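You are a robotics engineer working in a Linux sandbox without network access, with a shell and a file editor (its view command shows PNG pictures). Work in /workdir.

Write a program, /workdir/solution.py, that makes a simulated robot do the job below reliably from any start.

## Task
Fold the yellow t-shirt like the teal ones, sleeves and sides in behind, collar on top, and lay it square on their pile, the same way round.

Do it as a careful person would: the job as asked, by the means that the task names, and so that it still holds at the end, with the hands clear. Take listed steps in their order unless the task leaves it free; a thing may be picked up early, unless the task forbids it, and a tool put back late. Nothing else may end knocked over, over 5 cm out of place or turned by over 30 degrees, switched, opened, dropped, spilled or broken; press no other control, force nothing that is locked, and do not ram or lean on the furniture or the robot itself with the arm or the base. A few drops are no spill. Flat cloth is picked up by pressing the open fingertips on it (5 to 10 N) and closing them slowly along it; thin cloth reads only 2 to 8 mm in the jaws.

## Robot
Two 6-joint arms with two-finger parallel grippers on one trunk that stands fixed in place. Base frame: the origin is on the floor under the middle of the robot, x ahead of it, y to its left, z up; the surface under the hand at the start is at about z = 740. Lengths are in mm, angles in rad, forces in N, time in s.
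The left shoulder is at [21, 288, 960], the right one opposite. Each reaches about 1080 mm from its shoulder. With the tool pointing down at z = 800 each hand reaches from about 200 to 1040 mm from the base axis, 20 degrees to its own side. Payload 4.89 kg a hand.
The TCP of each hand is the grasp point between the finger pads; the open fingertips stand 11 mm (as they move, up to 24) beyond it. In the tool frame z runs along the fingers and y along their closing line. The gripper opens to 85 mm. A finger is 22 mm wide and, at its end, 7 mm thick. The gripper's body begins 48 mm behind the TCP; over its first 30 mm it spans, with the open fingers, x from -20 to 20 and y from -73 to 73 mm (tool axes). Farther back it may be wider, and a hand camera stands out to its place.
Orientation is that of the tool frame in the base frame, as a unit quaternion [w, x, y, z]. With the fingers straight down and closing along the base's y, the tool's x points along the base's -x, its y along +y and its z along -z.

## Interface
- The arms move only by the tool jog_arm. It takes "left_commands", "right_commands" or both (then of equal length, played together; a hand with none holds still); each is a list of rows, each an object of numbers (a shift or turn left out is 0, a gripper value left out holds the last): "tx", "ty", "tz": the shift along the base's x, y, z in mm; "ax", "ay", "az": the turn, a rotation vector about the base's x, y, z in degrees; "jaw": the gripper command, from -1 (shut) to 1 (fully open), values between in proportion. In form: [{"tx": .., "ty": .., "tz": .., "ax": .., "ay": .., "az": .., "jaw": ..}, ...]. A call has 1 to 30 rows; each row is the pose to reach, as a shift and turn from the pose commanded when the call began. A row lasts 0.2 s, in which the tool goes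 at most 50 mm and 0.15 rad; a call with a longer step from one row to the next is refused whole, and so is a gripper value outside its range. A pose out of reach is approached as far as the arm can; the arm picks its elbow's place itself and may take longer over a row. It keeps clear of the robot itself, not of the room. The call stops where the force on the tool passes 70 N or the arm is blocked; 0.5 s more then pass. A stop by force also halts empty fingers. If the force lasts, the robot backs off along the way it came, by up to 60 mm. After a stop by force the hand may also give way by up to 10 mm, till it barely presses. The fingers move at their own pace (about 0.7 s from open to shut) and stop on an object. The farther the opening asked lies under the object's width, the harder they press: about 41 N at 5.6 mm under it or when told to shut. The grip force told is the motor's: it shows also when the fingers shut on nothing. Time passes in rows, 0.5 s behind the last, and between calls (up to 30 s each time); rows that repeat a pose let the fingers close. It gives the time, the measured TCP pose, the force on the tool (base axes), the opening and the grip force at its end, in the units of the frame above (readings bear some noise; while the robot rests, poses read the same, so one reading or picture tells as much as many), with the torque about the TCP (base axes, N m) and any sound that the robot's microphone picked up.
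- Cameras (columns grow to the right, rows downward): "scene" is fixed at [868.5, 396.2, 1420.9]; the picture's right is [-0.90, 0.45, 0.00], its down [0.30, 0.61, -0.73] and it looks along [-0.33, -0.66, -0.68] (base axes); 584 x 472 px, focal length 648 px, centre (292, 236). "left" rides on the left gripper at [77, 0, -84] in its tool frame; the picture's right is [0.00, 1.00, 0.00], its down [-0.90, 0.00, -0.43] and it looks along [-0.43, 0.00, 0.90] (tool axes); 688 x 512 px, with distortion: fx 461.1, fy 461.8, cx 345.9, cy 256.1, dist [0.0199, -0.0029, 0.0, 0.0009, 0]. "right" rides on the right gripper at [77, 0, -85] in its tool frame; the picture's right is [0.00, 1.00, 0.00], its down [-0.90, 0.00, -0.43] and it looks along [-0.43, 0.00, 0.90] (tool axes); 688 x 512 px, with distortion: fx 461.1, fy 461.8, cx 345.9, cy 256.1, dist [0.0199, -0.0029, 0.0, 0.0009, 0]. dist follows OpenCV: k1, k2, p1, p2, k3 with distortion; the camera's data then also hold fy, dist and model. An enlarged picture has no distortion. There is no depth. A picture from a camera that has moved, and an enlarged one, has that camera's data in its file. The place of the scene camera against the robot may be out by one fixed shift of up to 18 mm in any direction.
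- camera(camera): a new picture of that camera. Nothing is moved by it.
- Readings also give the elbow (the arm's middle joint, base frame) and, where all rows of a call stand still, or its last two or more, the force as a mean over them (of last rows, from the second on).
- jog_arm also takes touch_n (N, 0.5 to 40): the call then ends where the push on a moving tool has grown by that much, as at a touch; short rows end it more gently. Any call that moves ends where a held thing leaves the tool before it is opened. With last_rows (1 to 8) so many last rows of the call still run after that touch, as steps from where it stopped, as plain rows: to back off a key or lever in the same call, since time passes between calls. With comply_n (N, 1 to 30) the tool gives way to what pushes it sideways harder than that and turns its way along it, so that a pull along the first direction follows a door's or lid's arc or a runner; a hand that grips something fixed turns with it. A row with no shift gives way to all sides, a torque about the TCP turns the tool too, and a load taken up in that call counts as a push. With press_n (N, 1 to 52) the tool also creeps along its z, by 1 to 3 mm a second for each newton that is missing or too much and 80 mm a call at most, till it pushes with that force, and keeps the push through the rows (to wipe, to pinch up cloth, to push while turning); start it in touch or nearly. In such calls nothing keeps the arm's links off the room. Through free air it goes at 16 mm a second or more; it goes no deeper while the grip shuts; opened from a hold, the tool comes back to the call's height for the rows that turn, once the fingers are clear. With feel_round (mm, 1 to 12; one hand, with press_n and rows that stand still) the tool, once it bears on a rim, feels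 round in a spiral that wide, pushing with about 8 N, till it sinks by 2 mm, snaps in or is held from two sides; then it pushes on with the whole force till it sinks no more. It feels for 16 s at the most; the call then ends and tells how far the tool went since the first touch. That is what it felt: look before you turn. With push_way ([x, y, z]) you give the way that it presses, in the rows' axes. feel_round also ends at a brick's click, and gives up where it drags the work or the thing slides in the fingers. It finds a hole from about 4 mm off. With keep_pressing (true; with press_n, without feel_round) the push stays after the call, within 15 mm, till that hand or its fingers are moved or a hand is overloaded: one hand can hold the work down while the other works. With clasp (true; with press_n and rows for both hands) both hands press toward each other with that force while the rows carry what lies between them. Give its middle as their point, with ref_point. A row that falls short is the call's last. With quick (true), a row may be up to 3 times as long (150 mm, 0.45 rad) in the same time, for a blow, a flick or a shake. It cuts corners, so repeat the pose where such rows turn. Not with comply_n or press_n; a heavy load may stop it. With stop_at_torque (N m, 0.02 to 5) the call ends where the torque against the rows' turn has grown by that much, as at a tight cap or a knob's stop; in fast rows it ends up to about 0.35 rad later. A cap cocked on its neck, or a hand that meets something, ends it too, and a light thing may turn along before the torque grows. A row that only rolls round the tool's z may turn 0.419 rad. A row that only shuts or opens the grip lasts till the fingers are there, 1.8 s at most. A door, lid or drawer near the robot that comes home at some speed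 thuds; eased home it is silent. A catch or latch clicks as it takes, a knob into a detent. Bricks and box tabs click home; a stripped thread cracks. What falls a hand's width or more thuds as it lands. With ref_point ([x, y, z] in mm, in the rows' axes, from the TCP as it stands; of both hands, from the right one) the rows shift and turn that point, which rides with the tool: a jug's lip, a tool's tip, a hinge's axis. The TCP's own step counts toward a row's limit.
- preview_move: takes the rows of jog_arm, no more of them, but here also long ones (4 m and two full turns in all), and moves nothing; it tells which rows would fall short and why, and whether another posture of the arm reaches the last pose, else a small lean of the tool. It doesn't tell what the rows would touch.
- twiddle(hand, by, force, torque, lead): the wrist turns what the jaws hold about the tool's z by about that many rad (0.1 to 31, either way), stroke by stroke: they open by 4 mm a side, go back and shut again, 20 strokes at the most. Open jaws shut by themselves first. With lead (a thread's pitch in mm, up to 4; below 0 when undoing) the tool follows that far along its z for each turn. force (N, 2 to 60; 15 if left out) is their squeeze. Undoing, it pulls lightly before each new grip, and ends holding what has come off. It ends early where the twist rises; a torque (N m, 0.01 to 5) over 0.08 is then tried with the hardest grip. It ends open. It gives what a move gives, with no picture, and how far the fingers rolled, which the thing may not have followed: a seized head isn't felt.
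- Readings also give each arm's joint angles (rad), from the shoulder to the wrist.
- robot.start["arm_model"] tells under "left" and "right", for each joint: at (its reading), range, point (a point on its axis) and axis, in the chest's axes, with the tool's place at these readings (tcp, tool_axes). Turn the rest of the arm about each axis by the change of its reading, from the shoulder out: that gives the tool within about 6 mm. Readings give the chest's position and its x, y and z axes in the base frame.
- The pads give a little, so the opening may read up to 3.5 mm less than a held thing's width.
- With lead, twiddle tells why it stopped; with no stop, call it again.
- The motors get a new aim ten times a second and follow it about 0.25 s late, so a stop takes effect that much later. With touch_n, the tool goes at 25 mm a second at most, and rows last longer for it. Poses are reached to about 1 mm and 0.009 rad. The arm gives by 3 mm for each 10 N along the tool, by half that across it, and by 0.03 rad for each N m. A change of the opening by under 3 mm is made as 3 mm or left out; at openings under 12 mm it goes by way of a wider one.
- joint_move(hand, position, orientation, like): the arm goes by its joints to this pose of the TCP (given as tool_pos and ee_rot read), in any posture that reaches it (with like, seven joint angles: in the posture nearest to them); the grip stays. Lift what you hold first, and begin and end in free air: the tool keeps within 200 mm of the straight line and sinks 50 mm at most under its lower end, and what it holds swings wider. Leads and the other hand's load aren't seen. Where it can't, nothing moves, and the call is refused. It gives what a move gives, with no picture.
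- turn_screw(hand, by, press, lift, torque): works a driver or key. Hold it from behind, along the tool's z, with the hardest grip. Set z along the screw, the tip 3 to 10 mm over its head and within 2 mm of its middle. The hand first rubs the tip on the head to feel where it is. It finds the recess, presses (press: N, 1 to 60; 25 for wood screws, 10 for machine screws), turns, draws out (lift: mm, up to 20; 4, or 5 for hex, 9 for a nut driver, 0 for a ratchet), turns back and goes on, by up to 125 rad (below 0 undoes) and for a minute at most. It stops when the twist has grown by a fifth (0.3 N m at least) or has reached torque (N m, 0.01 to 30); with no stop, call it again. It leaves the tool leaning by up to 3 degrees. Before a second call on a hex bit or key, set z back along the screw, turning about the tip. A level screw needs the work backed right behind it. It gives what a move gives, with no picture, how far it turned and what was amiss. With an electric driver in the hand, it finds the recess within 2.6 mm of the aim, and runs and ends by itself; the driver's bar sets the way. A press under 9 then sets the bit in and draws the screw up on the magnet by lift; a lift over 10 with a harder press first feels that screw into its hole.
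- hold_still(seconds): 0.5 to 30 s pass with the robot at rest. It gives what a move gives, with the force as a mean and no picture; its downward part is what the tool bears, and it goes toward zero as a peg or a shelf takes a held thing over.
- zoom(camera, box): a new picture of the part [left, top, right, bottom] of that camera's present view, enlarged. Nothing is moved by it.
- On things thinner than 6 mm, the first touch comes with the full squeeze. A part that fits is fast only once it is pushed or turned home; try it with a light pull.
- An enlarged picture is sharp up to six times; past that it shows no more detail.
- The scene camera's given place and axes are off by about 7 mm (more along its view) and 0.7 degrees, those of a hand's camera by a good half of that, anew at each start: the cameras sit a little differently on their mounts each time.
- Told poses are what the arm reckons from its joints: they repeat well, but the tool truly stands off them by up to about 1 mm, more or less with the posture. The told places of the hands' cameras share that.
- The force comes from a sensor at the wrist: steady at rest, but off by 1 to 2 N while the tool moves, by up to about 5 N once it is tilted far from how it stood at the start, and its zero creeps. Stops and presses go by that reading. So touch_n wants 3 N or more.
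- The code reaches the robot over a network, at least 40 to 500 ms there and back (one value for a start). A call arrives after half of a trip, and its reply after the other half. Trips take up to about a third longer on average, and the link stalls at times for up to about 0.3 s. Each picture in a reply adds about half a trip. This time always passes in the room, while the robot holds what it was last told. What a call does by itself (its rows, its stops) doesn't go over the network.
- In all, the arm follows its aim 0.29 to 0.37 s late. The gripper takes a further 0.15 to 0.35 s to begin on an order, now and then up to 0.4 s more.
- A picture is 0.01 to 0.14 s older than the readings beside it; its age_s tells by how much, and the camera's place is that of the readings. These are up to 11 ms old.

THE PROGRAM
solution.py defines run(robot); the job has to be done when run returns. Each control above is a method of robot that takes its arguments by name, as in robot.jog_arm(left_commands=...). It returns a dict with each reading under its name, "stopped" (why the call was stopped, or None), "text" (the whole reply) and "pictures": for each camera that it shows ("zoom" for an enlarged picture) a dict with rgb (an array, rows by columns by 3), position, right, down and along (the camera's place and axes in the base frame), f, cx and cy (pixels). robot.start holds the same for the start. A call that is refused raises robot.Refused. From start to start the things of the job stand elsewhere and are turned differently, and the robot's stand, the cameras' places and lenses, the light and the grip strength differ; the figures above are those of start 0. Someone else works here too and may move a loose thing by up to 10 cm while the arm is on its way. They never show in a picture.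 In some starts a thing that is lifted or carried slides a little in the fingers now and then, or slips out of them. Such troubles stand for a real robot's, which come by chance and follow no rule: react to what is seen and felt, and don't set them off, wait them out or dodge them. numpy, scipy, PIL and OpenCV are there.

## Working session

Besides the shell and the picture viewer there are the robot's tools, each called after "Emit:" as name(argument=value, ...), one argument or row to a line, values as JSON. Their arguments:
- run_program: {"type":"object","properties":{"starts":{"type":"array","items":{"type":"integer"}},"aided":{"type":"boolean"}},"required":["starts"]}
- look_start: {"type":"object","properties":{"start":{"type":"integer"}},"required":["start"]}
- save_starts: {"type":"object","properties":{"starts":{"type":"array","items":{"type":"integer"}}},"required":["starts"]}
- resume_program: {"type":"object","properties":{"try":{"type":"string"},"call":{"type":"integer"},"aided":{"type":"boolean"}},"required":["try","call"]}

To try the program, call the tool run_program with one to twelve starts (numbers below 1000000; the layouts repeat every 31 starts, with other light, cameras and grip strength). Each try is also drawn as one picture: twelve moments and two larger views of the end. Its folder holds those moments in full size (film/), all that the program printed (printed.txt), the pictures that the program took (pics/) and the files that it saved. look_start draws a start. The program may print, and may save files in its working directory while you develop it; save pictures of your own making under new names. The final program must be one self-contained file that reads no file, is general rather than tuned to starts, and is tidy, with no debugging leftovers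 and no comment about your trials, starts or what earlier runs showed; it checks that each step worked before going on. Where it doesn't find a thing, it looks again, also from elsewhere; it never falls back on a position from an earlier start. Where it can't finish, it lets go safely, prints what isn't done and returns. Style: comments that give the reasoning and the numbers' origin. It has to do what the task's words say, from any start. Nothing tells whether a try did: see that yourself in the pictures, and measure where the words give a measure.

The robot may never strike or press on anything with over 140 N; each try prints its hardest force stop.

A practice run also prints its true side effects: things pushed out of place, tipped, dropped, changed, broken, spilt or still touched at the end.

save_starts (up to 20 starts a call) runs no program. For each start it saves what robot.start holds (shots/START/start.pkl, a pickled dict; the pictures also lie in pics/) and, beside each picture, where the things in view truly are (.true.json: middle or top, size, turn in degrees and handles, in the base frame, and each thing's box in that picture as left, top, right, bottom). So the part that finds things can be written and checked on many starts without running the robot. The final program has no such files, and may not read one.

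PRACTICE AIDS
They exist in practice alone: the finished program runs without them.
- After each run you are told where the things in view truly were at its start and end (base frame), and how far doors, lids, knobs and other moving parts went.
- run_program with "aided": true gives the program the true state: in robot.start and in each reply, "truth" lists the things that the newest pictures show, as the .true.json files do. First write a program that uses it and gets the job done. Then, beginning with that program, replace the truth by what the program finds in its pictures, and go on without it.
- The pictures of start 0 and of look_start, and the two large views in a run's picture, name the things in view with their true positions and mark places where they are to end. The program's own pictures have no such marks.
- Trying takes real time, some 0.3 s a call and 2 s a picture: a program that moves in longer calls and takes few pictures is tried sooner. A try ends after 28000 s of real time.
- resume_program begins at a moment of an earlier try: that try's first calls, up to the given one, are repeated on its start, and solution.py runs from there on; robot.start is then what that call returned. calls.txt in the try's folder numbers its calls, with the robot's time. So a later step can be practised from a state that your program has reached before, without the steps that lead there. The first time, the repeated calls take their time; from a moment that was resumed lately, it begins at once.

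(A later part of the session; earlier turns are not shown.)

```bash
cd /workdir; cat /tmp/two.txt | cut -c1-200; for n in 0 1 2 3 8 9; do echo == $n; grep -v "^hem?" runs/013_start$n/log.txt | tail -8 | cut -c1-330; done
```

```text
0 [(12, 7, [820.0, -140.0], 180.0, 28, 24), (14, 14, [820.0, -200.0], 170.0, 35, 45)]
1 [(24, 15, [660.0, -60.0], 240.0, 32, 40), (25, 6, [580.0, -60.0], 250.0, 45, 30)]
5 [(38, 33, [740.0, 40.0], 250.0, 31, 45), (46, 41, [720.0, -20.0], 250.0, 17, 45)]
8 [(12, 12, [700.0, 20.0], 250.0, 22, 45), (15, 15, [680.0, -20.0], 240.0, 16, 39)]
12 [(52, 47, [740.0, 20.0], 250.0, 21, 45), (79, 62, [740.0, -40.0], 240.0, 26, 45)]
13 [(34, 34, [660.0, -20.0], 250.0, 34, 20), (54, 49, [780.0, -200.0], 180.0, 21, 19)]
19 [(206, 202, [820.0, -160.0], 180.0, 22, 45), (215, 215, [620.0, 80.0], 250.0, 23, 42)]
22 [(99, 88, [700.0, -60.0], 250.0, 10, 39), (127, 116, [780.0, -240.0], 180.0, 16, 25)]
23 [(5, 5, [700.0, 40.0], 250.0, 32, 45), (11, 11, [680.0, 0.0], 240.0, 16, 32)]
28 [(100, 81, [600.0, -120.0], 250.0, 18, 27), (123, 107, [780.0, 40.0], 250.0, 32, 45)]
2 [(0, 0, [680.0, 40.0], 250.0, 33, 45), (1, 1, [660.0, 0.0], 240.0, 16, 30)]
9 [(10, 10, [680.0, 0.0], 250.0, 28, 45), (32, 27, [700.0, -20.0], 240.0, 21, 41)]
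3 [(6, 1, [640.0, -20.0], 250.0, 45, 36), (20, 15, [680.0, -40.0], 240.0, 27, 31)]
== 0
   jog 41.8 l [788   3 743 -67   0   0] F[-0.1, -0.2, 6.6] w3.5 r [ 869 -190  743  -67    0    0] F[0.8, -0.3, 7.1] w2.7 
   jog 44.4 l [ 682   18 1085  -47    0    0] F[0.0, 0.2, -1.0] w3.5 r [ 824 -136 1086  -47   14    0] F[0.2, 0.4, -0.3] w2.7 
   jog 50.5 l [ 599  108 1085  -47    0    0] F[2.3, -1.4, -0.3] w3.5 r [ 907 -225 1087  -47   14    0] F[-1.3, 2.7, 0.1] w2.7 stopped in row 9 (right hand): the force on the tool changed by as much as was asked; the commanded pose now lies on the row's line, as far along as the tool got
stretch 210.15 454.02
lay room 7.70 [array([ 369., -325.,  818.,   -0.,   -0.,   -0.]), array([ 791., -325.,  818.,    0.,   -0.,   -0.])]
   jog 53.2 l [ 369   20 1060    0    0    0] F[0.4, 0.5, 0.6] w3.1 r [ 791   19 1059    0   14    0] F[-0.1, 0.2, 0.1] w2.7 
   jog 55.3 l [ 369 -102  940    0    0    0] F[0.1, -0.1, 0.4] w3.1 r [ 791 -118  927    0    0    0] F[-0.1, 0.0, -0.1] w2.7  left hand out of reach, approached as far as the arm can
SETBACK a hand fell short of its path
== 1
shirt [ 539. -281.] 97677 False
spread [ 556. -149.  740.   -7.  263.    0.] face up True room 11.35 [array([ 686., -166.,  740.,   -7.,    0.,   -0.]), array([ 425., -132.,  740.,   -7.,    0.,   -0.])]
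   jog 82.5 l [ 686 -165  784   -7    0    0] F[-0.1, 0.3, -0.5] w30.0 r [ 426 -132  785   -8    0    0] F[-0.2, 0.3, -0.2] w30.0 
   jog 85.2 l [ 686 -166  748   -7    0    0] F[-0.2, 0.0, 0.4] w30.0 r [ 425 -132  747   -7    0    0] F[-0.4, 0.0, 0.1] w30.0 
   jog 92.6 l [ 686 -166  743   -7    0    0] F[-0.3, 0.1, 6.0] w6.8 r [ 426 -132  742   -7    0    0] F[0.0, 1.0, 7.0] w5.3 
   jog 96.2 l [ 613 -134 1198   25   14    0] F[0.3, 0.4, -1.5] w3.4 r [ 374 -245 1200   25    0    0] F[0.0, -0.1, -0.1] w4.9 
   jog 98.2 l [ 627 -127 1199   25   14    0] F[1.0, 0.8, -1.5] w3.4 r [ 361 -252 1200   25    0    0] F[0.0, -0.3, -0.5] w0.0 stopped in row 2 (left hand): the force on the tool changed by as much as was asked; the commanded pose now lies on the row's line, as far along as the tool got
SETBACK a hand holds no cloth
== 2
   jog 43.4 l [690 -32 742 -53   0   0] F[-1.6, 0.4, 6.7] w2.4 r [ 822 -209  745 -143    0    1] F[-0.3, 1.4, 5.9] w1.5 
   jog 46.2 l [ 615  -36 1086  -40    0    0] F[-0.7, -0.4, -0.5] w2.4 r [ 784 -181 1087 -131   10    9] F[-0.3, -0.4, -0.3] w1.5 
   jog 53.2 l [ 501   61 1086  -40    0    0] F[1.8, -2.0, -0.1] w2.4 r [ 897 -278 1087 -131   10    9] F[-1.6, 1.4, -0.2] w1.5 
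stretch 222.41 521.26
lay room 10.78 [array([ 266., -378.,  818.,  -10.,  -28.,    0.]), array([ 748., -463.,  818., -100.,   -0.,   -0.])]
   jog 55.6 l [ 326  -37 1060  -10    0    0] F[0.2, 0.0, -0.3] w2.4 r [ 808 -124 1060 -100    0    0] F[-0.3, 0.0, -0.2] w1.5 
   jog 57.7 l [ 314 -107  984  -10   -2    0] F[-0.2, -0.5, -0.2] w2.4 r [ 794 -201  976 -100    0    0] F[0.0, -0.1, -0.3] w1.5  left hand out of reach, approached as far as the arm can
SETBACK a hand fell short of its path
== 3
   jog 44.5 l [720   5 744 -58   0   0] F[-1.2, -2.1, 9.8] w3.7 r [ 832 -173  745   32    0    0] F[-1.3, 1.3, 9.4] w1.7 
   jog 47.4 l [ 643   -3 1084  -44    0    0] F[-0.2, -0.9, -0.9] w3.7 r [ 795 -151 1085   46   10   10] F[-0.1, 0.8, 0.1] w1.7 
   jog 54.4 l [ 535  100 1084  -44    0    0] F[1.7, -2.5, -0.5] w3.7 r [ 902 -255 1085   46   10   10] F[-1.6, 2.1, -0.1] w1.7 
stretch 212.38 510.31
lay room 21.45 [array([ 292., -359.,  818.,  -10.,  -10.,  -10.]), array([ 763., -442.,  818.,   80.,   14.,    0.])]
   jog 56.8 l [ 350  -18 1060  -10    0    0] F[0.2, -0.3, 0.4] w3.7 r [ 823 -103 1060   80   10   10] F[-1.3, 0.5, -0.2] w1.4 
   jog 59.6 l [ 328 -157  926  -10   -6   -6] F[-0.3, 0.4, 0.4] w3.7 r [ 798 -239  926   80    0    0] F[0.2, -0.2, 0.4] w0.0 stopped in row 6 (right hand): the held thing left the tool; the commanded pose is now the measured one
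SETBACK a move was stopped: stopped in row 6 (right hand): the held thing left the tool; the commanded pose is now the measured one
== 8
   jog 40.2 l [599 -23 744 -43   0   0] F[-1.4, -1.8, 9.4] w3.7 r [ 762 -168  743 -132    0    0] F[-2.2, 0.6, 10.5] w1.9 
   jog 42.8 l [ 547  -37 1086  -33    0    0] F[0.2, 0.2, 0.1] w3.7 r [ 731 -157 1086 -123    0    0] F[-0.1, 0.5, -0.8] w1.9 
   jog 49.9 l [ 424   44 1085  -32    0    0] F[2.9, -1.8, -0.4] w3.7 r [ 855 -238 1085 -123    0    0] F[-3.0, 2.3, -0.5] w1.9 stopped in row 10 (right hand): the force on the tool changed by as much as was asked; the commanded pose now lies on the row's line, as far along as the tool got
stretch 219.51 514.74
lay room 1.44 [array([ 249., -398.,  818.,  -10.,  -20.,  -20.]), array([ 725., -482.,  818., -100.,   -0.,   -0.])]
   jog 52.0 l [ 309  -58 1061  -10    0    0] F[0.6, 0.2, 0.2] w3.3 r [ 785 -143 1061 -100    0    0] F[-0.6, 0.2, -0.6] w1.9 
   jog 53.9 l [ 300 -113  995  -10    0    0] F[0.2, 0.4, -0.2] w3.3 r [ 771 -221  975 -100    0    0] F[-0.1, 0.8, -0.2] w1.9  left hand out of reach, approached as far as the arm can
SETBACK a hand fell short of its path
== 9
   jog 42.9 l [733  51 743 -70   0   0] F[-1.0, -1.6, 9.7] w4.8 r [ 805 -145  743  -71    0    1] F[0.9, 0.9, 11.2] w4.0 
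   jog 45.6 l [ 625   48 1085  -50    0    0] F[-0.2, 0.1, -0.4] w3.2 r [ 759 -114 1085  -49    0   -1] F[-0.6, 0.4, -0.2] w3.2 
   jog 52.4 l [ 530  163 1085  -49    0    0] F[2.1, -2.6, -0.3] w3.2 r [ 855 -227 1084  -49    0    0] F[-2.4, 2.8, -0.5] w3.2 
stretch 210.12 508.13
lay room -0.46 [array([ 282., -345.,  818.,    0.,  -10.,  -10.]), array([ 758., -345.,  818.,    0.,   -0.,   -0.])]
   jog 55.5 l [ 282    0 1061    0    0    0] F[0.7, -0.1, -0.2] w3.2 r [ 758   -1 1060    0    0    0] F[-1.1, -0.7, 0.1] w3.2 
   jog 57.6 l [282 -92 964   0  -3  -3] F[0.5, 0.5, -0.1] w3.2 r [ 758 -109  952    0    0    0] F[-0.6, -0.3, -0.4] w3.2  left hand out of reach, approached as far as the arm can
SETBACK a hand fell short of its path
```

```bash
cd /workdir; ls; ls runs | tail -30; wc -l src/*.py; cat src/a_head.py src/b_arms.py
```

```text
dev
pics
runs
shots
solution.py
src
start0
010_start19
010_start20
010_start21
011_start22
011_start23
011_start24
011_start25
011_start26
011_start27
011_start28
011_start29
011_start30
012_start0
012_start1
012_start16
012_start2
012_start3
012_start4
012_start7
012_start8
013_start0
013_start1
013_start16
013_start17
013_start2
013_start3
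013_start4
013_start7
013_start8
013_start9
   70 src/a_head.py
  218 src/b_arms.py
  224 src/c_vision.py
  175 src/d_plan.py
  261 src/e_job.py
  948 total
"""Fold the yellow t-shirt and lay it square on the teal pile.

1. Survey the table: the free top, the pile and the shirt.
2. Open the heap: take its two farthest ends, stretch it and lay it down, till the hem shows.
3. Hang it by the hem corners and lay it flat, face down, collar toward the robot.
4. Fold each side in by its sleeve, which leaves a strip as wide as the pile.
5. Lift the strip by the shoulders, lay its lower half on the pile and the upper half over that.

Every step starts from a new picture, and a step that failed leads back to an earlier one.
Lengths are in mm and angles in degrees, in the base frame.
"""
import itertools

import cv2
import numpy as np
from scipy import ndimage
from scipy.spatial.transform import Rotation

HANDS = ("left", "right")
UP = np.array([0.0, 0.0, 1.0])
TABLE = 740.0   # the table top, as given; pinches feel for it by force
TIP = 24.0      # the shut fingertips stand this far beyond the TCP
TRAVEL = 900.0  # fingertip height that clears a heap (110 mm)
LOW_TRAVEL = 815.0  # and one that still clears the pile

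# The shirt, measured lying flat.
LENGTH, WIDTH = 425.0, 312.0
INSET = 18.0                          # a pinch this far in from an edge has cloth under both fingers
HEM_SPAN, HEM_DROP = WIDTH - 2 * INSET, LENGTH - INSET   # between hem pinches, and hanging below them
CUFF_SPAN, CUFF_DROP = 445.0, 295.0   # the same for pinches at the cuffs

PILE_TOP, PILE_EDGE = 782.0, 770.0
GAP = 30.0
P = {}


def note(*a):
    import re
    with open("log.txt", "a") as f:
        print(re.sub(r"np.float\d+|(?<=\.\d\d)\d+", "", " ".join(map(str, a)).replace("\n", "")), file=f)


class Setback(Exception):
    """A step did not come off; the shirt has to be looked at anew."""


def unit(angle):
    return np.array([np.cos(np.radians(angle)), np.sin(np.radians(angle))])


def bearing(vector):
    return float(np.degrees(np.arctan2(vector[1], vector[0])))


def wrap(angle):
    return (angle + 180.0) % 360.0 - 180.0


def norm(vector):
    return np.linalg.norm(vector, axis=-1)


def left_of(vector):
    return np.array([-vector[1], vector[0]])


def at(point, z):
    return np.array([point[0], point[1], z], float)


# ---------------------------------------------------------------- arm model
# A pose is [x, y, z, yaw, lean x, lean y]: the place of the shut fingertips, the turn about
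# the vertical (the jaws close across that bearing, the camera trails it) and the lean of the
# fingers from straight down, as an angle along the way they point.

LIFT = np.array([0, 0, 1.0, 0, 0, 0])
DOWN = Rotation.from_quat([0, 1, 0, 0])
# Base axes and link lengths as robot.start["arm_model"] gives them. Both wrists stand 134 mm
# inward of their arm's plane.
BASE = {"left": np.array([60.0, 420.0, 960.0]), "right": np.array([60.0, -420.0, 960.0])}
INWARD = {"left": -1.0, "right": 1.0}
UPPER_ARM, FOREARM, WRIST_OFFSET, WRIST_LINK, WRIST_TO_TCP = 425.0, 392.0, 134.0, 100.0, 242.0
PARK = {"left": np.array([490.0, 600, 1030, 20, 0, 0]), "right": np.array([490.0, -600, 1030, -20, 0, 0])}


def rotation(pose):
    pose = np.asarray(pose, float)
    zero = np.zeros(pose.shape[:-1])
    lean = Rotation.from_rotvec(np.stack([pose[..., 5], -pose[..., 4], zero], -1), degrees=True)
    return lean * Rotation.from_rotvec(np.stack([zero, zero, pose[..., 3]], -1), degrees=True) * DOWN


def tcp(pose):
    return pose[..., :3] - TIP * rotation(pose).apply(UP)


def arm_bearing(hand, point):
    return bearing(np.asarray(point)[:2] - BASE[hand][:2])


def near_yaw(hand, point, yaw):
    """The same yaw, counted from the middle of the last joint's range."""
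    middle = arm_bearing(hand, point)
    return middle + wrap(yaw - middle)


def arm_shape(hand, poses):
    """Balls that cover the arm in each pose, their radii, and the room (mm) that the pose
    leaves to the arm's limits, the robot's body and the table."""
    x, y, z = rotation(poses).as_matrix().transpose(2, 0, 1)
    base, tip = BASE[hand], poses[:, :3]
    wrist = tip - (TIP + WRIST_TO_TCP) * z
    out = wrist - base
    radius = np.maximum(norm(out[:, :2]), WRIST_OFFSET + 1)
    swing = np.arctan2(out[:, 1], out[:, 0]) - INWARD[hand] * np.arcsin(WRIST_OFFSET / radius)
    ahead = np.stack([np.cos(swing), np.sin(swing), 0 * swing], 1)
    across = np.cross(UP, ahead)
    side = INWARD[hand] * across
    link = np.cross(z, across)
    link /= norm(link)[:, None] + 1e-9
    knuckle = wrist - WRIST_LINK * link
    forward, rise = ((knuckle - base) * ahead).sum(1), knuckle[:, 2] - base[2]
    span = np.hypot(forward, rise)
    lift = np.arctan2(rise, forward) + np.arccos(
        np.clip((UPPER_ARM ** 2 + span ** 2 - FOREARM ** 2) / (2 * UPPER_ARM * span), -1, 1))
    elbow = base + UPPER_ARM * (np.cos(lift)[:, None] * ahead + np.sin(lift)[:, None] * UP)
    column = np.tile(base, (len(poses), 1))
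    # (from, to, radius, balls); the radii are a little over what preview_move lets pass.
    parts = [(column - 160 * UP, column + 20 * UP, 62, 4), (base + 138 * side, elbow + 138 * side, 58, 9),
             (elbow + 90 * side, elbow - 30 * side, 60, 3), (elbow, knuckle - 127 * side, 45, 10),
             (knuckle - 170 * side, knuckle, 45, 5), (knuckle - 50 * link, wrist, 45, 4),
             (wrist - 50 * z, tip - 100 * z, 45, 7), (tip - 84 * z - 35 * y, tip - 84 * z + 35 * y, 25, 3),
             (tip - 125 * z - 45 * x, tip - 125 * z + 85 * x, 24, 5), (tip - 50 * z, tip - 15 * z, 18, 2)]
    balls = np.concatenate([np.linspace(a, b, n, axis=1) for a, b, _, n in parts], 1)
    radii = np.concatenate([np.full(n, float(r)) for _, _, r, n in parts])
    own = (norm(balls[:, :13, None] - balls[:, None, 26:]) - radii[:13, None] - radii[26:]).min((1, 2))
    # The beam that carries the arms ends at x = 160 and z = 798.
    beam = (norm(np.maximum(balls[:, 26:, ::2] - [160, 798], 0)) - radii[26:]).min(1)
    table = (balls[:, 13:-2, 2] - radii[13:-2]).min(1) - TABLE
    roll = 170 - np.abs(poses[:, 3] - np.degrees(swing))
    room = np.min([UPPER_ARM + FOREARM - span - 8, span - 190, radius - 190, own - 10, beam - 10, table - 10,
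                   2 * (roll - 12)], 0)
    return balls, radii, room


def joint_room(left_poses, right_poses):
    """Room (mm) for every pairing of a left and a right pose."""
    (a, radii, room_a), (b, _, room_b) = arm_shape("left", left_poses), arm_shape("right", right_poses)
    a, b = a.reshape(-1, 3).astype(np.float32), b.reshape(-1, 3).astype(np.float32)
    apart = np.sqrt(np.maximum((a * a).sum(1)[:, None] + (b * b).sum(1) - 2 * a @ b.T, 0))
    apart = apart.reshape(len(left_poses), len(radii), len(right_poses), len(radii))
    gap = ((apart - radii.astype(np.float32)).min(3) - radii[:, None]).min(1)
    return np.minimum(gap, np.minimum(room_a[:, None], room_b))


ANY_LEAN = np.array([[0, 0]] + [size * unit(way) for size in (14, 28, 42, 56) for way in range(0, 360, 45)])


def stop(point, z, yaw, flat=False, liked=(0, 0)):
    """The poses to choose from at one point of a path, each with its distance from the liked lean.
    With flat, both fingertips have to meet the table together, so the hand may lean only about
    the line that the jaws close along."""
    leans = np.outer([0, 8, -8, 16, -16, 24, -24, 32, -32], unit(yaw)) if flat else np.vstack(
        [np.outer([1, 0.6], liked), ANY_LEAN])
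    return np.c_[np.tile([point[0], point[1], z, yaw], (len(leans), 1)), leans, norm(leans - liked)]


def fixed(pose):
    return np.r_[pose, 0.0][None]


def choose_postures(left_stops, right_stops):
    """Pick one pose at each stop for both hands, as upright and as steady as room allows
    (dynamic programming). Gives the cost, the least room and the two paths."""
    total, back, rooms = None, [], []
    for k, (left, right) in enumerate(zip(left_stops, right_stops)):
        room = joint_room(left, right)
        cost = (left[:, 6, None] + right[:, 6]) * 0.4
        cost += np.maximum(15 - room, 0) + 20 * np.maximum(-room, 0)
        if k:
            change = [norm(now[:, None, 4:6] - before[k - 1][:, 4:6])
                      for now, before in ((left, left_stops), (right, right_stops))]
            change = [size * (0.1 + size / 80) for size in change]
            by_left = change[0][:, :, None] + total
            by_right = by_left.min(1)[:, None, :] + change[1]
            back.append((by_left.argmin(1), by_right.argmin(2)))
            cost += by_right.min(2)
        total = cost
        rooms.append(room)
    picks = [np.unravel_index(total.argmin(), total.shape)]
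    for from_left, from_right in back[::-1]:
        i, j = picks[0]
        picks.insert(0, (from_left[i, from_right[i, j]], from_right[i, j]))
    paths = {"left": [s[i, :6] for s, (i, _) in zip(left_stops, picks)],
             "right": [s[j, :6] for s, (_, j) in zip(right_stops, picks)]}
    return float(total.min()), min(room[pick] for room, pick in zip(rooms, picks)), paths


def path_room(paths):
    """The least room along the straight pieces of two paths of equal length."""
    left, right = (np.concatenate([np.linspace(a, b, 8) for a, b in zip(paths[h], paths[h][1:])]) for h in HANDS)
    return float(np.diag(joint_room(left, right)).min())


# ---------------------------------------------------------------- motion

def jog_row(shift, turn, opening):
    row = dict(zip(("tx", "ty", "tz", "ax", "ay", "az"), map(float, np.r_[shift, turn])))
    if opening is not None:
        row["jaw"] = float(np.clip(opening / 42.5 - 1, -1, 1))
    return row


class Arms:
    def __init__(self, robot):
        self.robot, self.reading = robot, robot.start

    def measured(self, hand):
        w, x, y, z = self.reading[hand + "_ee_rot"]
        return np.array(self.reading[hand + "_tool_pos"], float), Rotation.from_quat([x, y, z, w])

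    def pose(self, hand):
        place, turn = self.measured(hand)
        fingers = turn.apply(UP)
        lean = np.degrees(np.arccos(np.clip(-fingers[2], -1, 1))) * unit(bearing(fingers))
        upright = rotation([0, 0, 0, 0, *lean]) * DOWN.inv()
        yaw = bearing((upright.inv() * turn).apply([-1, 0, 0]))
        return np.r_[place + TIP * fingers, near_yaw(hand, place, yaw), lean]

    def width(self, hand):
        return self.reading[hand + "_width"]

    def force(self, hand):
        return np.array(self.reading[hand + "_ft_force"], float)

    def jog(self, **arguments):
        self.reading = L = self.robot.jog_arm(**arguments)
        note("   jog", L.get("clock"), *[f"{h[0]} {np.round(self.pose(h)).astype(int)} F{L[h+'_ft_force']} w{L[h+'_width']}" for h in HANDS if h+"_commands" in arguments], L["stopped"] or "", *[k for k in L if "reach" in k or "sound" in k])  # DEV

    def follow(self, paths, step=45.0, opening=None):
        """Move the hands together through their poses, by step mm a row at the most."""
        rows = {hand: [self.pose(hand)] for hand in paths}
        for poses in zip(*paths.values()):
            count = 1
            for hand, pose in zip(paths, poses):
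                last = rows[hand][-1]
                turn = np.hypot(pose[3] - last[3], norm(pose[4:] - last[4:]))
                # A row may turn 8.6 degrees; leaning also swings the TCP about the fingertips.
                count = max(count, np.ceil(norm(tcp(pose) - tcp(last)) / step), np.ceil(turn / 7.5))
            for hand, pose in zip(paths, poses):
                rows[hand] += list(np.linspace(rows[hand][-1], pose, int(count) + 1)[1:])
        for first in range(1, len(rows[hand]), 30):
            commands = {}
            for hand, poses in rows.items():
                place, turn = tcp(poses[first - 1]), rotation(poses[first - 1])
                commands[hand + "_commands"] = [
                    jog_row(tcp(pose) - place, (rotation(pose) * turn.inv()).as_rotvec(degrees=True), opening)
                    for pose in poses[first:first + 30]]
            self.jog(**commands)
            if self.reading["stopped"]:
                raise Setback("a move was stopped: " + self.reading["stopped"])
            if any(norm(self.pose(hand)[:3] - poses[first:first + 30][-1][:3]) > 15 for hand, poses in rows.items()):
                raise Setback("a hand fell short of its path")

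    def travel(self, goals, opening=None):
        """Bring empty hands to poses by a way that keeps them over the things and off each other."""
        now = {hand: self.pose(hand) for hand in HANDS}
        goal = {**now, **goals}

        ways = [[]] if all(norm(now[h][:2] - goal[h][:2]) < 40 for h in HANDS) else []
        for height in (TRAVEL, LOW_TRAVEL):
            start, end = ({h: np.r_[p[h][:2], max(p[h][2], height), p[h][3:]] for h in HANDS} for p in (now, goal))
            ways.append([start, end])
            for hand, other in (HANDS, HANDS[::-1]):
                ways.append([start, {hand: end[hand], other: start[other]}, end])
                ways.append([start, {hand: start[hand], other: PARK[other]}, {hand: end[hand], other: PARK[other]}, end])
            ways.append([start, PARK, end])
        best = None
        for way in ways:
            paths = {h: [p[h] for p in [now] + way + [goal]] for h in HANDS}
            room = path_room(paths)
            if best is None or room > best[0] + 3:
                best = room, paths
            if room > 0:
                break
        self.follow({h: path[1:] for h, path in best[1].items()}, opening=opening)
```

```bash
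cd /workdir; cat src/d_plan.py
```

```text
# ---------------------------------------------------------------- where to work
# A two-handed carry is a list of stations [x, y, z, line, span, trail]: the middle between the
# fingertips, the bearing from the right hand to the left (90 is side by side), their distance,
# and how far the fingers should lean toward the left of that line.

SIDE = {"left": 1.0, "right": -1.0}


def station(middle, z, line, span, trail=0.0):
    return np.r_[middle[:2], z, 90.0 + wrap(line - 90.0), span, trail]


def between(left, right, z=TABLE):
    return station((left + right) / 2, z, bearing(left - right), norm((left - right)[:2]))


def hand_point(place, hand):
    return place[:2] + SIDE[hand] * place[4] / 2 * unit(place[3])


def yaw_options(hand, path, yaws, pinching):
    """The stops of one hand for the two best of the yaws that it may begin with.
    The path gives a point, a height, a turn and a liked lean for each stop."""
    options = []
    for rank, yaw in enumerate(yaws):
        yaw = near_yaw(hand, path[0][0], yaw)
        stops = [stop(point, z, yaw + turn, pinching and k == 0, liked) for k, (point, z, turn, liked) in enumerate(path)]
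        costs = [(0.4 * s[:, 6] + 5 * np.maximum(15 - arm_shape(hand, s)[2], 0)).min() for s in stops]
        options.append((costs[0] + sum(costs) + 3 * (rank // 2), stops))
    return [stops for _, stops in sorted(options, key=lambda option: option[0])[:2]]


def plan_carry(stations, yaws, begin=None):
    """Postures for a carry that starts with a pinch, or in the poses begin. The hands turn with
    their line, so that the cloth is not wrung. Gives the cost, the least room and the paths."""
    options = []
    for hand in HANDS:
        path = [(hand_point(s, hand), s[2], s[3] - stations[0][3], s[5] * unit(s[3] + 90)) for s in stations]
        options.append(yaw_options(hand, path, yaws[hand], pinching=begin is None))
        if begin:
            options[-1][0][0] = fixed(begin[hand])
    return min((choose_postures(left, right) for left, right in itertools.product(*options)), key=lambda plan: plan[0])


def plan_single(path, yaws):
    """The hand and the poses for a one-handed move, the other arm parked."""
    plans = []
    for hand in HANDS:
        parked = [fixed(PARK[HANDS[hand == "left"]])] * len(path)
        for stops in yaw_options(hand, path, yaws, pinching=True):
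            cost, room, paths = choose_postures(*((stops, parked) if hand == "left" else (parked, stops)))
            plans.append((cost + norm(path[0][0] - BASE[hand][:2]) / 100, room, hand, paths[hand]))
    return min(plans, key=lambda plan: plan[0])[1:]


def hang_and_lay(pinch, drop, end, way):
    """Stations that lift cloth till it hangs drop mm long, stretch it (from the third station to the
    fourth) and lay it down at 45 degrees along the bearing way, to finish at the station end."""
    hang = station(end[:2] - (drop + 50) * unit(way), TABLE + drop + 25, *end[3:5])
    rise, raised = pinch.copy(), pinch + 0.3 * (hang - pinch)
    rise[2], raised[2] = TABLE + 0.45 * drop, hang[2] + 30
    stations = [pinch, rise, np.r_[raised[:4], pinch[4], 0], np.r_[raised[:4], end[4], 0]]
    stations += list(np.linspace(stations[-1], hang, 2 + int(abs(hang[3] - raised[3]) / 35))[1:])
    return stations + [station(end[:2] - back * unit(way), TABLE + height, *end[3:5])
                       for back, height in ((drop, drop - 35), (drop / 2, drop / 2 - 10), (25, 22), (0, 8), (0, 78))]


def strain(hand, points):
    """A quick guess at how awkward points on the table are: a hand stands upright from
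    380 to 880 mm from its arm's base."""
    distance = norm(points - BASE[hand][:2])
    return np.maximum(distance - 860, 0) ** 2 / 200 + np.maximum(400 - distance, 0) ** 2 / 200


class Site:
    """Candidate places for the shirt on the table: the middle of its hem and the bearing of its collar."""

    def __init__(self, table, headings):
        x, y, heading = np.meshgrid(np.arange(300, 1001, 20), np.arange(-700, 601, 20), headings)
        self.table, self.hem, self.heading = table, np.c_[x.ravel(), y.ravel()].astype(float), heading.ravel()

    def point(self, along, across):
        up = unit(self.heading)
        return self.hem + (along * up + across * left_of(up)).T

    def crowding(self, outline, wanted):
        """Cost of an outline (one half of it, as along and across) coming nearer than wanted to anything."""
        rim = np.concatenate([np.linspace(a, b, 4) for a, b in zip(outline, outline[1:])])
        margin = np.min([self.table.margin(self.point(s, sign * v)) for s, v in rim for sign in (1, 0, -1)], 0)
        return np.maximum(wanted - margin, 0) ** 2 / 30

    def best(self, cost, count):
        """The cheapest places that differ from each other."""
        picks = []
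        for k in np.argsort(cost)[:3000]:
            if all(norm(self.hem[k] - self.hem[j]) + 3 * abs(self.heading[k] - self.heading[j]) > 55 for j in picks):
                picks.append(k)
                if len(picks) == count:
                    break
        return [(cost[k], self.hem[k], float(self.heading[k])) for k in picks]


def square_to(line):
    """Yaws at which the jaws close at right angles to the line between the hands."""
    return {hand: (line, line + 180) for hand in HANDS}


def clear_of_heap(line):
    """Yaws that keep the hand cameras off what lies between the hands."""
    if P.get("perp"):
        return square_to(line)
    return {hand: (line + 90 * (1 + SIDE[hand]), line + 90, line - 90) for hand in HANDS}


def hem_station(hem, heading, turn=-90):
    """The pinches on a hem. With the usual turn, the right hand has the corner left of the heading."""
    return station(hem + INSET * unit(heading), TABLE, heading + turn, HEM_SPAN)


def choose_bench(table):
    """Where to lay the shirt for folding: face down with the collar toward the robot, so that the
    hands that lift its shoulders hold it with its front to the robot, as the pile wants it."""
    site = Site(table, np.arange(90, 271, 10))
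    cost = site.crowding([(0, 0), (0, 160), (250, 165), (270, 225), (370, 240), (LENGTH + 15, 90), (LENGTH + 15, 0)], 50)
    for hand in HANDS:
        cost += strain(hand, site.point(INSET, -SIDE[hand] * HEM_SPAN / 2))
        cost += strain(hand, site.point(LENGTH - 30, -SIDE[hand] * 75))
        for along, across in ((320, 215), (320, 0), (INSET, 60)):
            cost += np.min([strain(h, site.point(along, SIDE[hand] * across)) for h in HANDS], 0)
    rated = []
    for guess, hem, heading in site.best(cost + 0.1 * np.abs(site.heading - 180), 10):
        end = hem_station(hem, heading)
        shoulders = station(hem + (LENGTH - 30) * unit(heading), TABLE, heading - 90, 150)
        guess += plan_carry(hang_and_lay(end, HEM_DROP, end, heading + 180)[-2:-6:-1], square_to(end[3]))[0]
        rated.append((guess + plan_carry([shoulders], square_to(shoulders[3]))[0], hem, heading))
    return min(rated, key=lambda entry: entry[0])


def swap_sites(table, length, wing):
    """Places where the hem points at the robot, so that either hand can take either corner.
    The cloth reaches length mm from the hem, and wing mm to each side at its far end."""
    site = Site(table, np.r_[np.arange(-140, -39, 10), np.arange(40, 141, 10)])
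    cost = site.crowding([(-15, 0), (-15, 160), (150, 160)], 45)
    cost += site.crowding([(150, 160), (length - 70, 165), (length, wing), (length, 0)], 15)
    corners = [site.point(INSET, across) for across in (HEM_SPAN / 2, -HEM_SPAN / 2)]
    cost += np.sum([strain(hand, corner) for hand in HANDS for corner in corners], 0)
    bisector = np.mean([np.degrees(np.arctan2(*(site.hem - BASE[hand][:2]).T[::-1])) for hand in HANDS], 0)
    return site, cost + (np.abs(wrap(site.heading - bisector)) - 90) ** 2 / 20


def swap_cost(hem, heading):
    grips = [hem_station(hem, heading, turn) for turn in (90, -90)]
    return sum(plan_carry([grip], square_to(grip[3]))[0] for grip in grips)


def plan_opening(table, pinch):
    """Hang the shirt by its cuffs and lay it so that its hem comes to lie at a swap site."""
    site, cost = swap_sites(table, CUFF_DROP + 30, CUFF_SPAN / 2)
    ranked = []
    for turn in (90, -90):
        line = 90 + wrap(site.heading + turn - 90)
        extra = np.maximum(np.abs(line - 90) - 110, 0) * 20 + np.abs(line - pinch[3]) * 0.05
        for hand in HANDS:
            across = SIDE[hand] * np.sign(turn) * CUFF_SPAN / 2
            extra += 0.3 * (strain(hand, site.point(CUFF_DROP + 10, across)) + strain(hand, site.point(-40, across)))
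        ranked += [(guess + swap_cost(hem, heading), hem, heading, turn) for guess, hem, heading in site.best(cost + extra, 10)]
    plans = []
    for guess, hem, heading, turn in sorted(ranked, key=lambda entry: entry[0])[:4]:
        end = station(hem + (CUFF_DROP + 10) * unit(heading), TABLE, heading + turn, CUFF_SPAN)
        stations = hang_and_lay(pinch, CUFF_DROP, end, heading)
        effort, room, paths = plan_carry(stations, clear_of_heap(pinch[3]))
        plans.append((guess + 0.3 * effort, room, stations, paths, hem, heading))
    return min(plans, key=lambda plan: plan[0])
```

```bash
cd /workdir; cat src/e_job.py
```

```text
# ---------------------------------------------------------------- the job

class Job:
    def __init__(self, robot):
        self.robot, self.arms = robot, Arms(robot)
        self.table = self.pile = self.bench = self.spot = None

    # ------------------------------------------------------------ looking

    def shot(self, camera):
        return View(self.robot.camera(camera=camera)["pictures"][camera])

    def viewpoint(self, point, yaw=None, height=580.0, hands=HANDS):
        """The hand and pose that show a point from most nearly above, the other arm parked."""
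        best = None
        for hand in hands:
            other = HANDS[hand == "left"]
            outward = arm_bearing(hand, point)
            yaws = [outward] if yaw is None else [near_yaw(hand, point, yaw + turn) for turn in (0, -20, 20)]
            poses, costs = [], []
            for (k, heading), rise, slant in itertools.product(enumerate(yaws), (0, -40, -80), range(-8, 41, 6)):
                # The camera sits 77 mm to the side of the fingers and 108 mm behind their tips,
                # and looks 25.5 degrees across them. The point is put 5 degrees over the
                # picture's middle, away from the fingers.
                pose = np.r_[0, 0, 0, heading, (slant + 5 - 25.5) * unit(heading)]
                camera = at(point - (height + rise) * np.tan(np.radians(slant)) * unit(heading), TABLE + height + rise)
                pose[:3] = camera - rotation(pose).apply([77, 0, -108])
                poses.append(pose)
                costs.append(abs(slant) - 0.15 * rise + 6 * (k > 0) + norm(point - BASE[hand][:2]) / 100)
            poses, parked = np.array(poses), PARK[other][None]
            room = (joint_room(poses, parked) if hand == "left" else joint_room(parked, poses)).ravel()
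            costs = np.array(costs) + 5 * np.maximum(10 - room, 0)
            if best is None or costs.min() < best[0]:
                best = costs.min(), hand, poses[costs.argmin()]
        return best[1:]

    def look(self, point, yaw=None, height=580.0):
        hand, pose = self.viewpoint(np.asarray(point, float), yaw, height)
        self.arms.travel({**PARK, hand: pose}, opening=85)
        return self.shot(hand)

    def survey(self):
        """Map the table from four pairs of places, which together show all that is in reach."""
        views = []
        for points in (([420, 380], [420, -380]), ([760, 420], [760, -420]), ([720, 160], [720, -160]),
                       ([400, 160], [400, -160])):
            self.arms.travel({hand: self.viewpoint(np.array(point), 0, hands=[hand])[1]
                              for hand, point in zip(HANDS, points)}, opening=85)
            views += [self.shot(hand) for hand in HANDS]
        piles = [o for o in (view.patch(view.cloth(view.teal), PILE_EDGE) for view in views) if o]
        shirts = [o for o in (view.shirt() for view in views) if o]
        self.table = TableMap(views)
        self.pile = Pile(max(piles, key=lambda o: (o.whole, o.area)))
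        self.spot = max(shirts, key=lambda o: (o.whole, o.area)).centre
        self.bench = Frame(*choose_bench(self.table)[1:])
        note("bench", self.bench.origin, self.bench.heading)

    def find_pile(self):
        view = self.look(self.pile.centre, height=500)
        self.pile = Pile(view.patch(view.cloth(view.teal), PILE_EDGE))
        note("pile", self.pile.centre, self.pile.frame.heading, self.pile.length, self.pile.width)

    def find_shirt(self, yaw=None):
        for _ in range(2):
            shirt = self.look(self.spot, yaw).shirt()
            moved, self.spot = norm(shirt.centre - self.spot), shirt.centre
            if shirt.whole or moved < 30:
                break
        note("shirt", shirt.centre.round(), round(shirt.area), shirt.whole)
        return shirt

    # ------------------------------------------------------------ handling cloth

    def pinch(self, poses, gap=GAP, press=None):
        """Press the open fingertips on the cloth and close them along it."""
        self.arms.travel({**PARK, **{hand: pose + 45 * LIFT for hand, pose in poses.items()}}, opening=gap)
        if P.get("hover"):
            [self.shot(hand) for hand in poses]
        self.arms.follow({hand: [pose + 7 * LIFT] for hand, pose in poses.items()}, step=25)
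        rows = [jog_row(np.zeros(3), np.zeros(3), gap * k) for k in P.get("rows", (1, 1, 0.5, 0))]
        self.arms.jog(press_n=press or P.get("press", 7), push_way=[0, 0, -1], **{hand + "_commands": rows for hand in poses})
        if any(self.arms.width(hand) < 1.3 for hand in poses):
            self.release({hand: pose + 45 * LIFT for hand, pose in poses.items()})
            raise Setback("a pinch took too little cloth")

    def check_hold(self, hands):
        if any(self.arms.width(hand) < 0.6 for hand in hands):
            raise Setback("a hand holds no cloth")

    def release(self, clear):
        """Open the fingers and lift them to the given poses."""
        self.arms.jog(**{hand + "_commands": [jog_row(np.zeros(3), np.zeros(3), GAP)] for hand in clear})
        self.arms.follow({hand: [pose] for hand, pose in clear.items()})

    def stretch(self, expected):
        """Draw the hands apart till the cloth is taut, ease off, and give their distance."""
        def span():
            return between(*(self.arms.pose(hand)[:2] for hand in HANDS))[3:5]

        line, before = span()
        steps = np.arange(1, 1 + max(2, int((expected + 90 - before) / 30)))
        self.arms.jog(touch_n=4, **{hand + "_commands": [
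            jog_row(at(SIDE[hand] * 15 * k * unit(line), 0), np.zeros(3), None) for k in steps] for hand in HANDS})
        self.check_hold(HANDS)
        note("stretch", before, span()[1])
        return span()[1] - P.get("ease", 32)

    def hang_and_lay(self, stations, paths, gap=GAP):
        self.pinch({hand: paths[hand][0] for hand in HANDS}, gap)
        paths = {hand: [path[1], np.r_[path[2][:4], path[3][4:]]] for hand, path in paths.items()}
        self.arms.follow(paths)
        self.check_hold(HANDS)
        stations = np.array(stations[3:])
        stations[:, 4] = self.stretch(stations[0, 4])
        begin = {hand: self.arms.pose(hand) for hand in HANDS}
        stations = np.vstack([stations[:1], stations])
        _, room, paths = plan_carry(stations, {hand: [pose[3]] for hand, pose in begin.items()}, begin)
        note("lay room", room, [np.round(paths[h][-1]) for h in HANDS])
        self.arms.follow({hand: path[1:-5] for hand, path in paths.items()})
        self.check_hold(HANDS)
        if P.get("scene"):
            self.shot("scene")
        self.arms.follow({hand: path[-5:-1] for hand, path in paths.items()})
        self.release({hand: path[-1] for hand, path in paths.items()})

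    # ------------------------------------------------------------ the steps

    def open_heap(self, shirt):
        apart = norm(shirt.points[:, None] - shirt.points)
        ends = shirt.points[list(np.unravel_index(apart.argmax(), apart.shape))]
        left, right = sorted((shirt.grip_near(end, P.get("radius", 34)) for end in ends), key=lambda point: -point[1])
        _, room, stations, paths, hem, heading = plan_opening(self.table, between(left, right))
        note("open", left, right, "room", room, "to", hem, heading, [np.round(paths[h][0]) for h in HANDS])
        self.spot = hem + 150 * unit(heading)
        try:
            self.hang_and_lay(stations, paths, P.get("hgap", GAP))
        except Setback:
            self.spot = shirt.centre
            P.update(P.get("retry", dict(radius=26, hgap=45, press=10)))
            raise

    def spread(self, shirt, frame, first, second):
        """Hang the shirt by its hem and lay it on the bench. Face down, the right hand needs the
        corner to the left of the heading, and face up the other."""
        grips = [corner + INSET * (frame.axes[0] + side * frame.axes[1]) for corner, side in ((first, -1), (second, 1))]
        pinch = between(*(grips if face_up(shirt, frame) else grips[::-1]))
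        stations = hang_and_lay(pinch, HEM_DROP, hem_station(self.bench.origin, self.bench.heading), self.bench.heading + 180)
        _, room, paths = plan_carry(stations, square_to(pinch[3]))
        note("spread", pinch.round(), "face up", face_up(shirt, frame), "room", room, [np.round(paths[h][0]) for h in HANDS])
        if room < -5:
            raise RuntimeError("no room")
        self.spot = self.bench.point(LENGTH / 2, 0)
        self.hang_and_lay(stations, paths)

    def turn_over(self, frame, start, end, rise, lean, gap=GAP, across=False):
        """Carry a point of the cloth over an arc, like a page."""
        way = (start - end) / norm(start - end)
        path = [(start + share * (end - start), TABLE + 14 * share + height * rise, 0, lean * (2 * share - 1) * way)
                for share, height in ((0, 0), (0.15, 0.6), (0.5, 1), (0.85, 0.6), (1, 0))]
        path[0] = path[0][:3] + (path[0][3] * P.get("lean0", 0),)
        room, hand, poses = plan_single(path, frame.heading + 90 * across + np.array([90, -90, 0, 180]))
        note("turn over", frame.local(start).round(), frame.local(end).round(), hand, room, np.round(poses[0]), np.round(poses[-1]))
        self.pinch({hand: poses[0]}, gap)
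        self.arms.follow({hand: poses[1:]}, step=30)
        self.check_hold([hand])
        self.release({hand: poses[-1] + 70 * LIFT})

    def sleeve_grip(self, shirt, frame, side):
        along = np.arange(*P.get("sleeve", (280, 361)), 5)
        reach = frame.edge(shirt, side, along)
        k = np.nanargmax(ndimage.uniform_filter1d(reach, 7))
        return shirt.grip_near(frame.point(along[k], side * reach[k]), 34)

    def fold_sides(self, shirt, frame):
        half = self.pile.width / 2 + P.get("half", 4)
        flat = {side: frame.local(self.sleeve_grip(shirt, frame, side)) for side in (1, -1)}
        if P.get("hemfirst"):
            for side in (1, -1):
                across = frame.edge(shirt, side, 30)[0] - 16
                self.turn_over(frame, frame.point(20, side * across), frame.point(20, side * (2 * half - across + P.get("hallow", 18))),
                               0.72 * (across - half), P.get("hlean", 30), P.get("gap", GAP))
            shirt = self.find_shirt(frame.heading + 180)
        for side in (1, -1):
            along, across = flat[side]
            end = frame.point(along, side * (2 * half - abs(across) + P.get("allow", 40)))
            self.turn_over(frame, self.sleeve_grip(shirt, frame, side), end, P.get("rise", 0.65) * (abs(across) - half),
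                           P.get("lean", 45), P.get("gap", GAP), P.get("across", False))
        for attempt in range(3):
            shirt = self.find_shirt(frame.heading + 180)
            along = np.arange(15, LENGTH - 30, 20)
            edges = {side: frame.edge(shirt, side, along) for side in (1, -1)}
            note("edges", edges[1].round(), edges[-1].round())
            proud = [side for side in edges if np.nanmax(edges[side][:4]) > half + 5]
            if not proud or attempt == 2:
                return shirt
            local = frame.local(shirt.points)
            for side in proud:
                fold = np.nanmax(edges[side][:4])
                hem = np.median(local[(local[:, 0] < 90) & (np.abs(side * local[:, 1] - fold + 25) < 8), 0])
                across = min(2 * fold - WIDTH / 2 + 24, fold - 13)
                travel = 2 * (fold - half + 2)
                try:
                    self.turn_over(frame, frame.point(hem + 22, side * across), frame.point(22, side * (across - travel)),
                                   0.25 * travel, 0, P.get("gap", GAP))
                except Setback as why:
                    note(why)

    def stack(self, strip, frame):
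        top = frame.length(strip)
        along = top - P.get("below", 32)
        reach = [frame.edge(strip, side, along, 10)[0] - P.get("inside", 18) for side in (-1, 1)]
        pinch = between(frame.point(along, -reach[0]), frame.point(along, reach[1]))
        self.find_pile()
        pile, line, span = self.pile.frame, self.pile.frame.heading + 90, pinch[4]
        size = self.pile.length + 4
        hem = top - size - P.get("loop", 15)
        drop = along + P.get("dd", 0)
        collar = size - (top - along)

        def over(s, height, trail=0):
            return station(pile.point(s, 0), PILE_TOP + height, line, span, trail)

        lead = P.get("lead", 20)
        pinch[5] = -P.get("pinchlean", 0)
        stations = [pinch, station(frame.point(along - 40, 0), TABLE + 120, pinch[3], span),
                    station(frame.point(along - 160, 0), TABLE + 330, pinch[3], span),
                    station(frame.point(along - 200, 0), PILE_TOP + drop + 40, pinch[3], span),
                    over(hem + 5, drop + 30), over(hem + 5, drop + 3),
                    over(hem - 35, drop - 25), over(-lead, drop - hem - 5), over(-lead + 15, drop - hem - 25),
                    over(collar * 0.45, (drop - hem) * 0.55, P.get("trail", 0) / 2), over(collar - 15, 40, P.get("trail", 0)), over(collar, 20, P.get("trail", 0))]
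        yaws = square_to(pinch[3] + 90 * P.get("sideways", 0))
        _, room, paths = plan_carry(stations, yaws)
        note("stack", pinch.round(), "top", top, "hem", hem, "room", room, [np.round(paths[h][k]) for h in HANDS for k in (0, -1)])
        self.pinch({hand: paths[hand][0] for hand in HANDS}, P.get("sgap", GAP))
        for first, last, step in ((1, 5, 45), (5, 6, 10), (6, 8, 20), (8, 12, 20)):
            self.arms.follow({hand: path[first:last] for hand, path in paths.items()}, step=step)
            self.check_hold(HANDS)
            if P.get("scene"):
                self.shot("scene")
        self.release({hand: path[-1] + 70 * LIFT for hand, path in paths.items()})
        self.look(self.pile.centre, height=450)

    def run(self):
        self.survey()
        self.find_pile()
        for _ in range(6):
            shirt = self.find_shirt()
            hem = find_hem(shirt)
            body = hem and not face_up(shirt, hem[0]) and body_frame(shirt, hem[0])
            try:
                if not hem:
                    self.open_heap(shirt)
                elif not body or abs(wrap(body.heading - self.bench.heading)) > 30:
                    self.spread(shirt, *hem)
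                else:
                    self.stack(self.fold_sides(shirt, body), body)
                    return
            except Setback as why:
                note("SETBACK", why)
                if "too little" not in str(why) or body:
                    return
```

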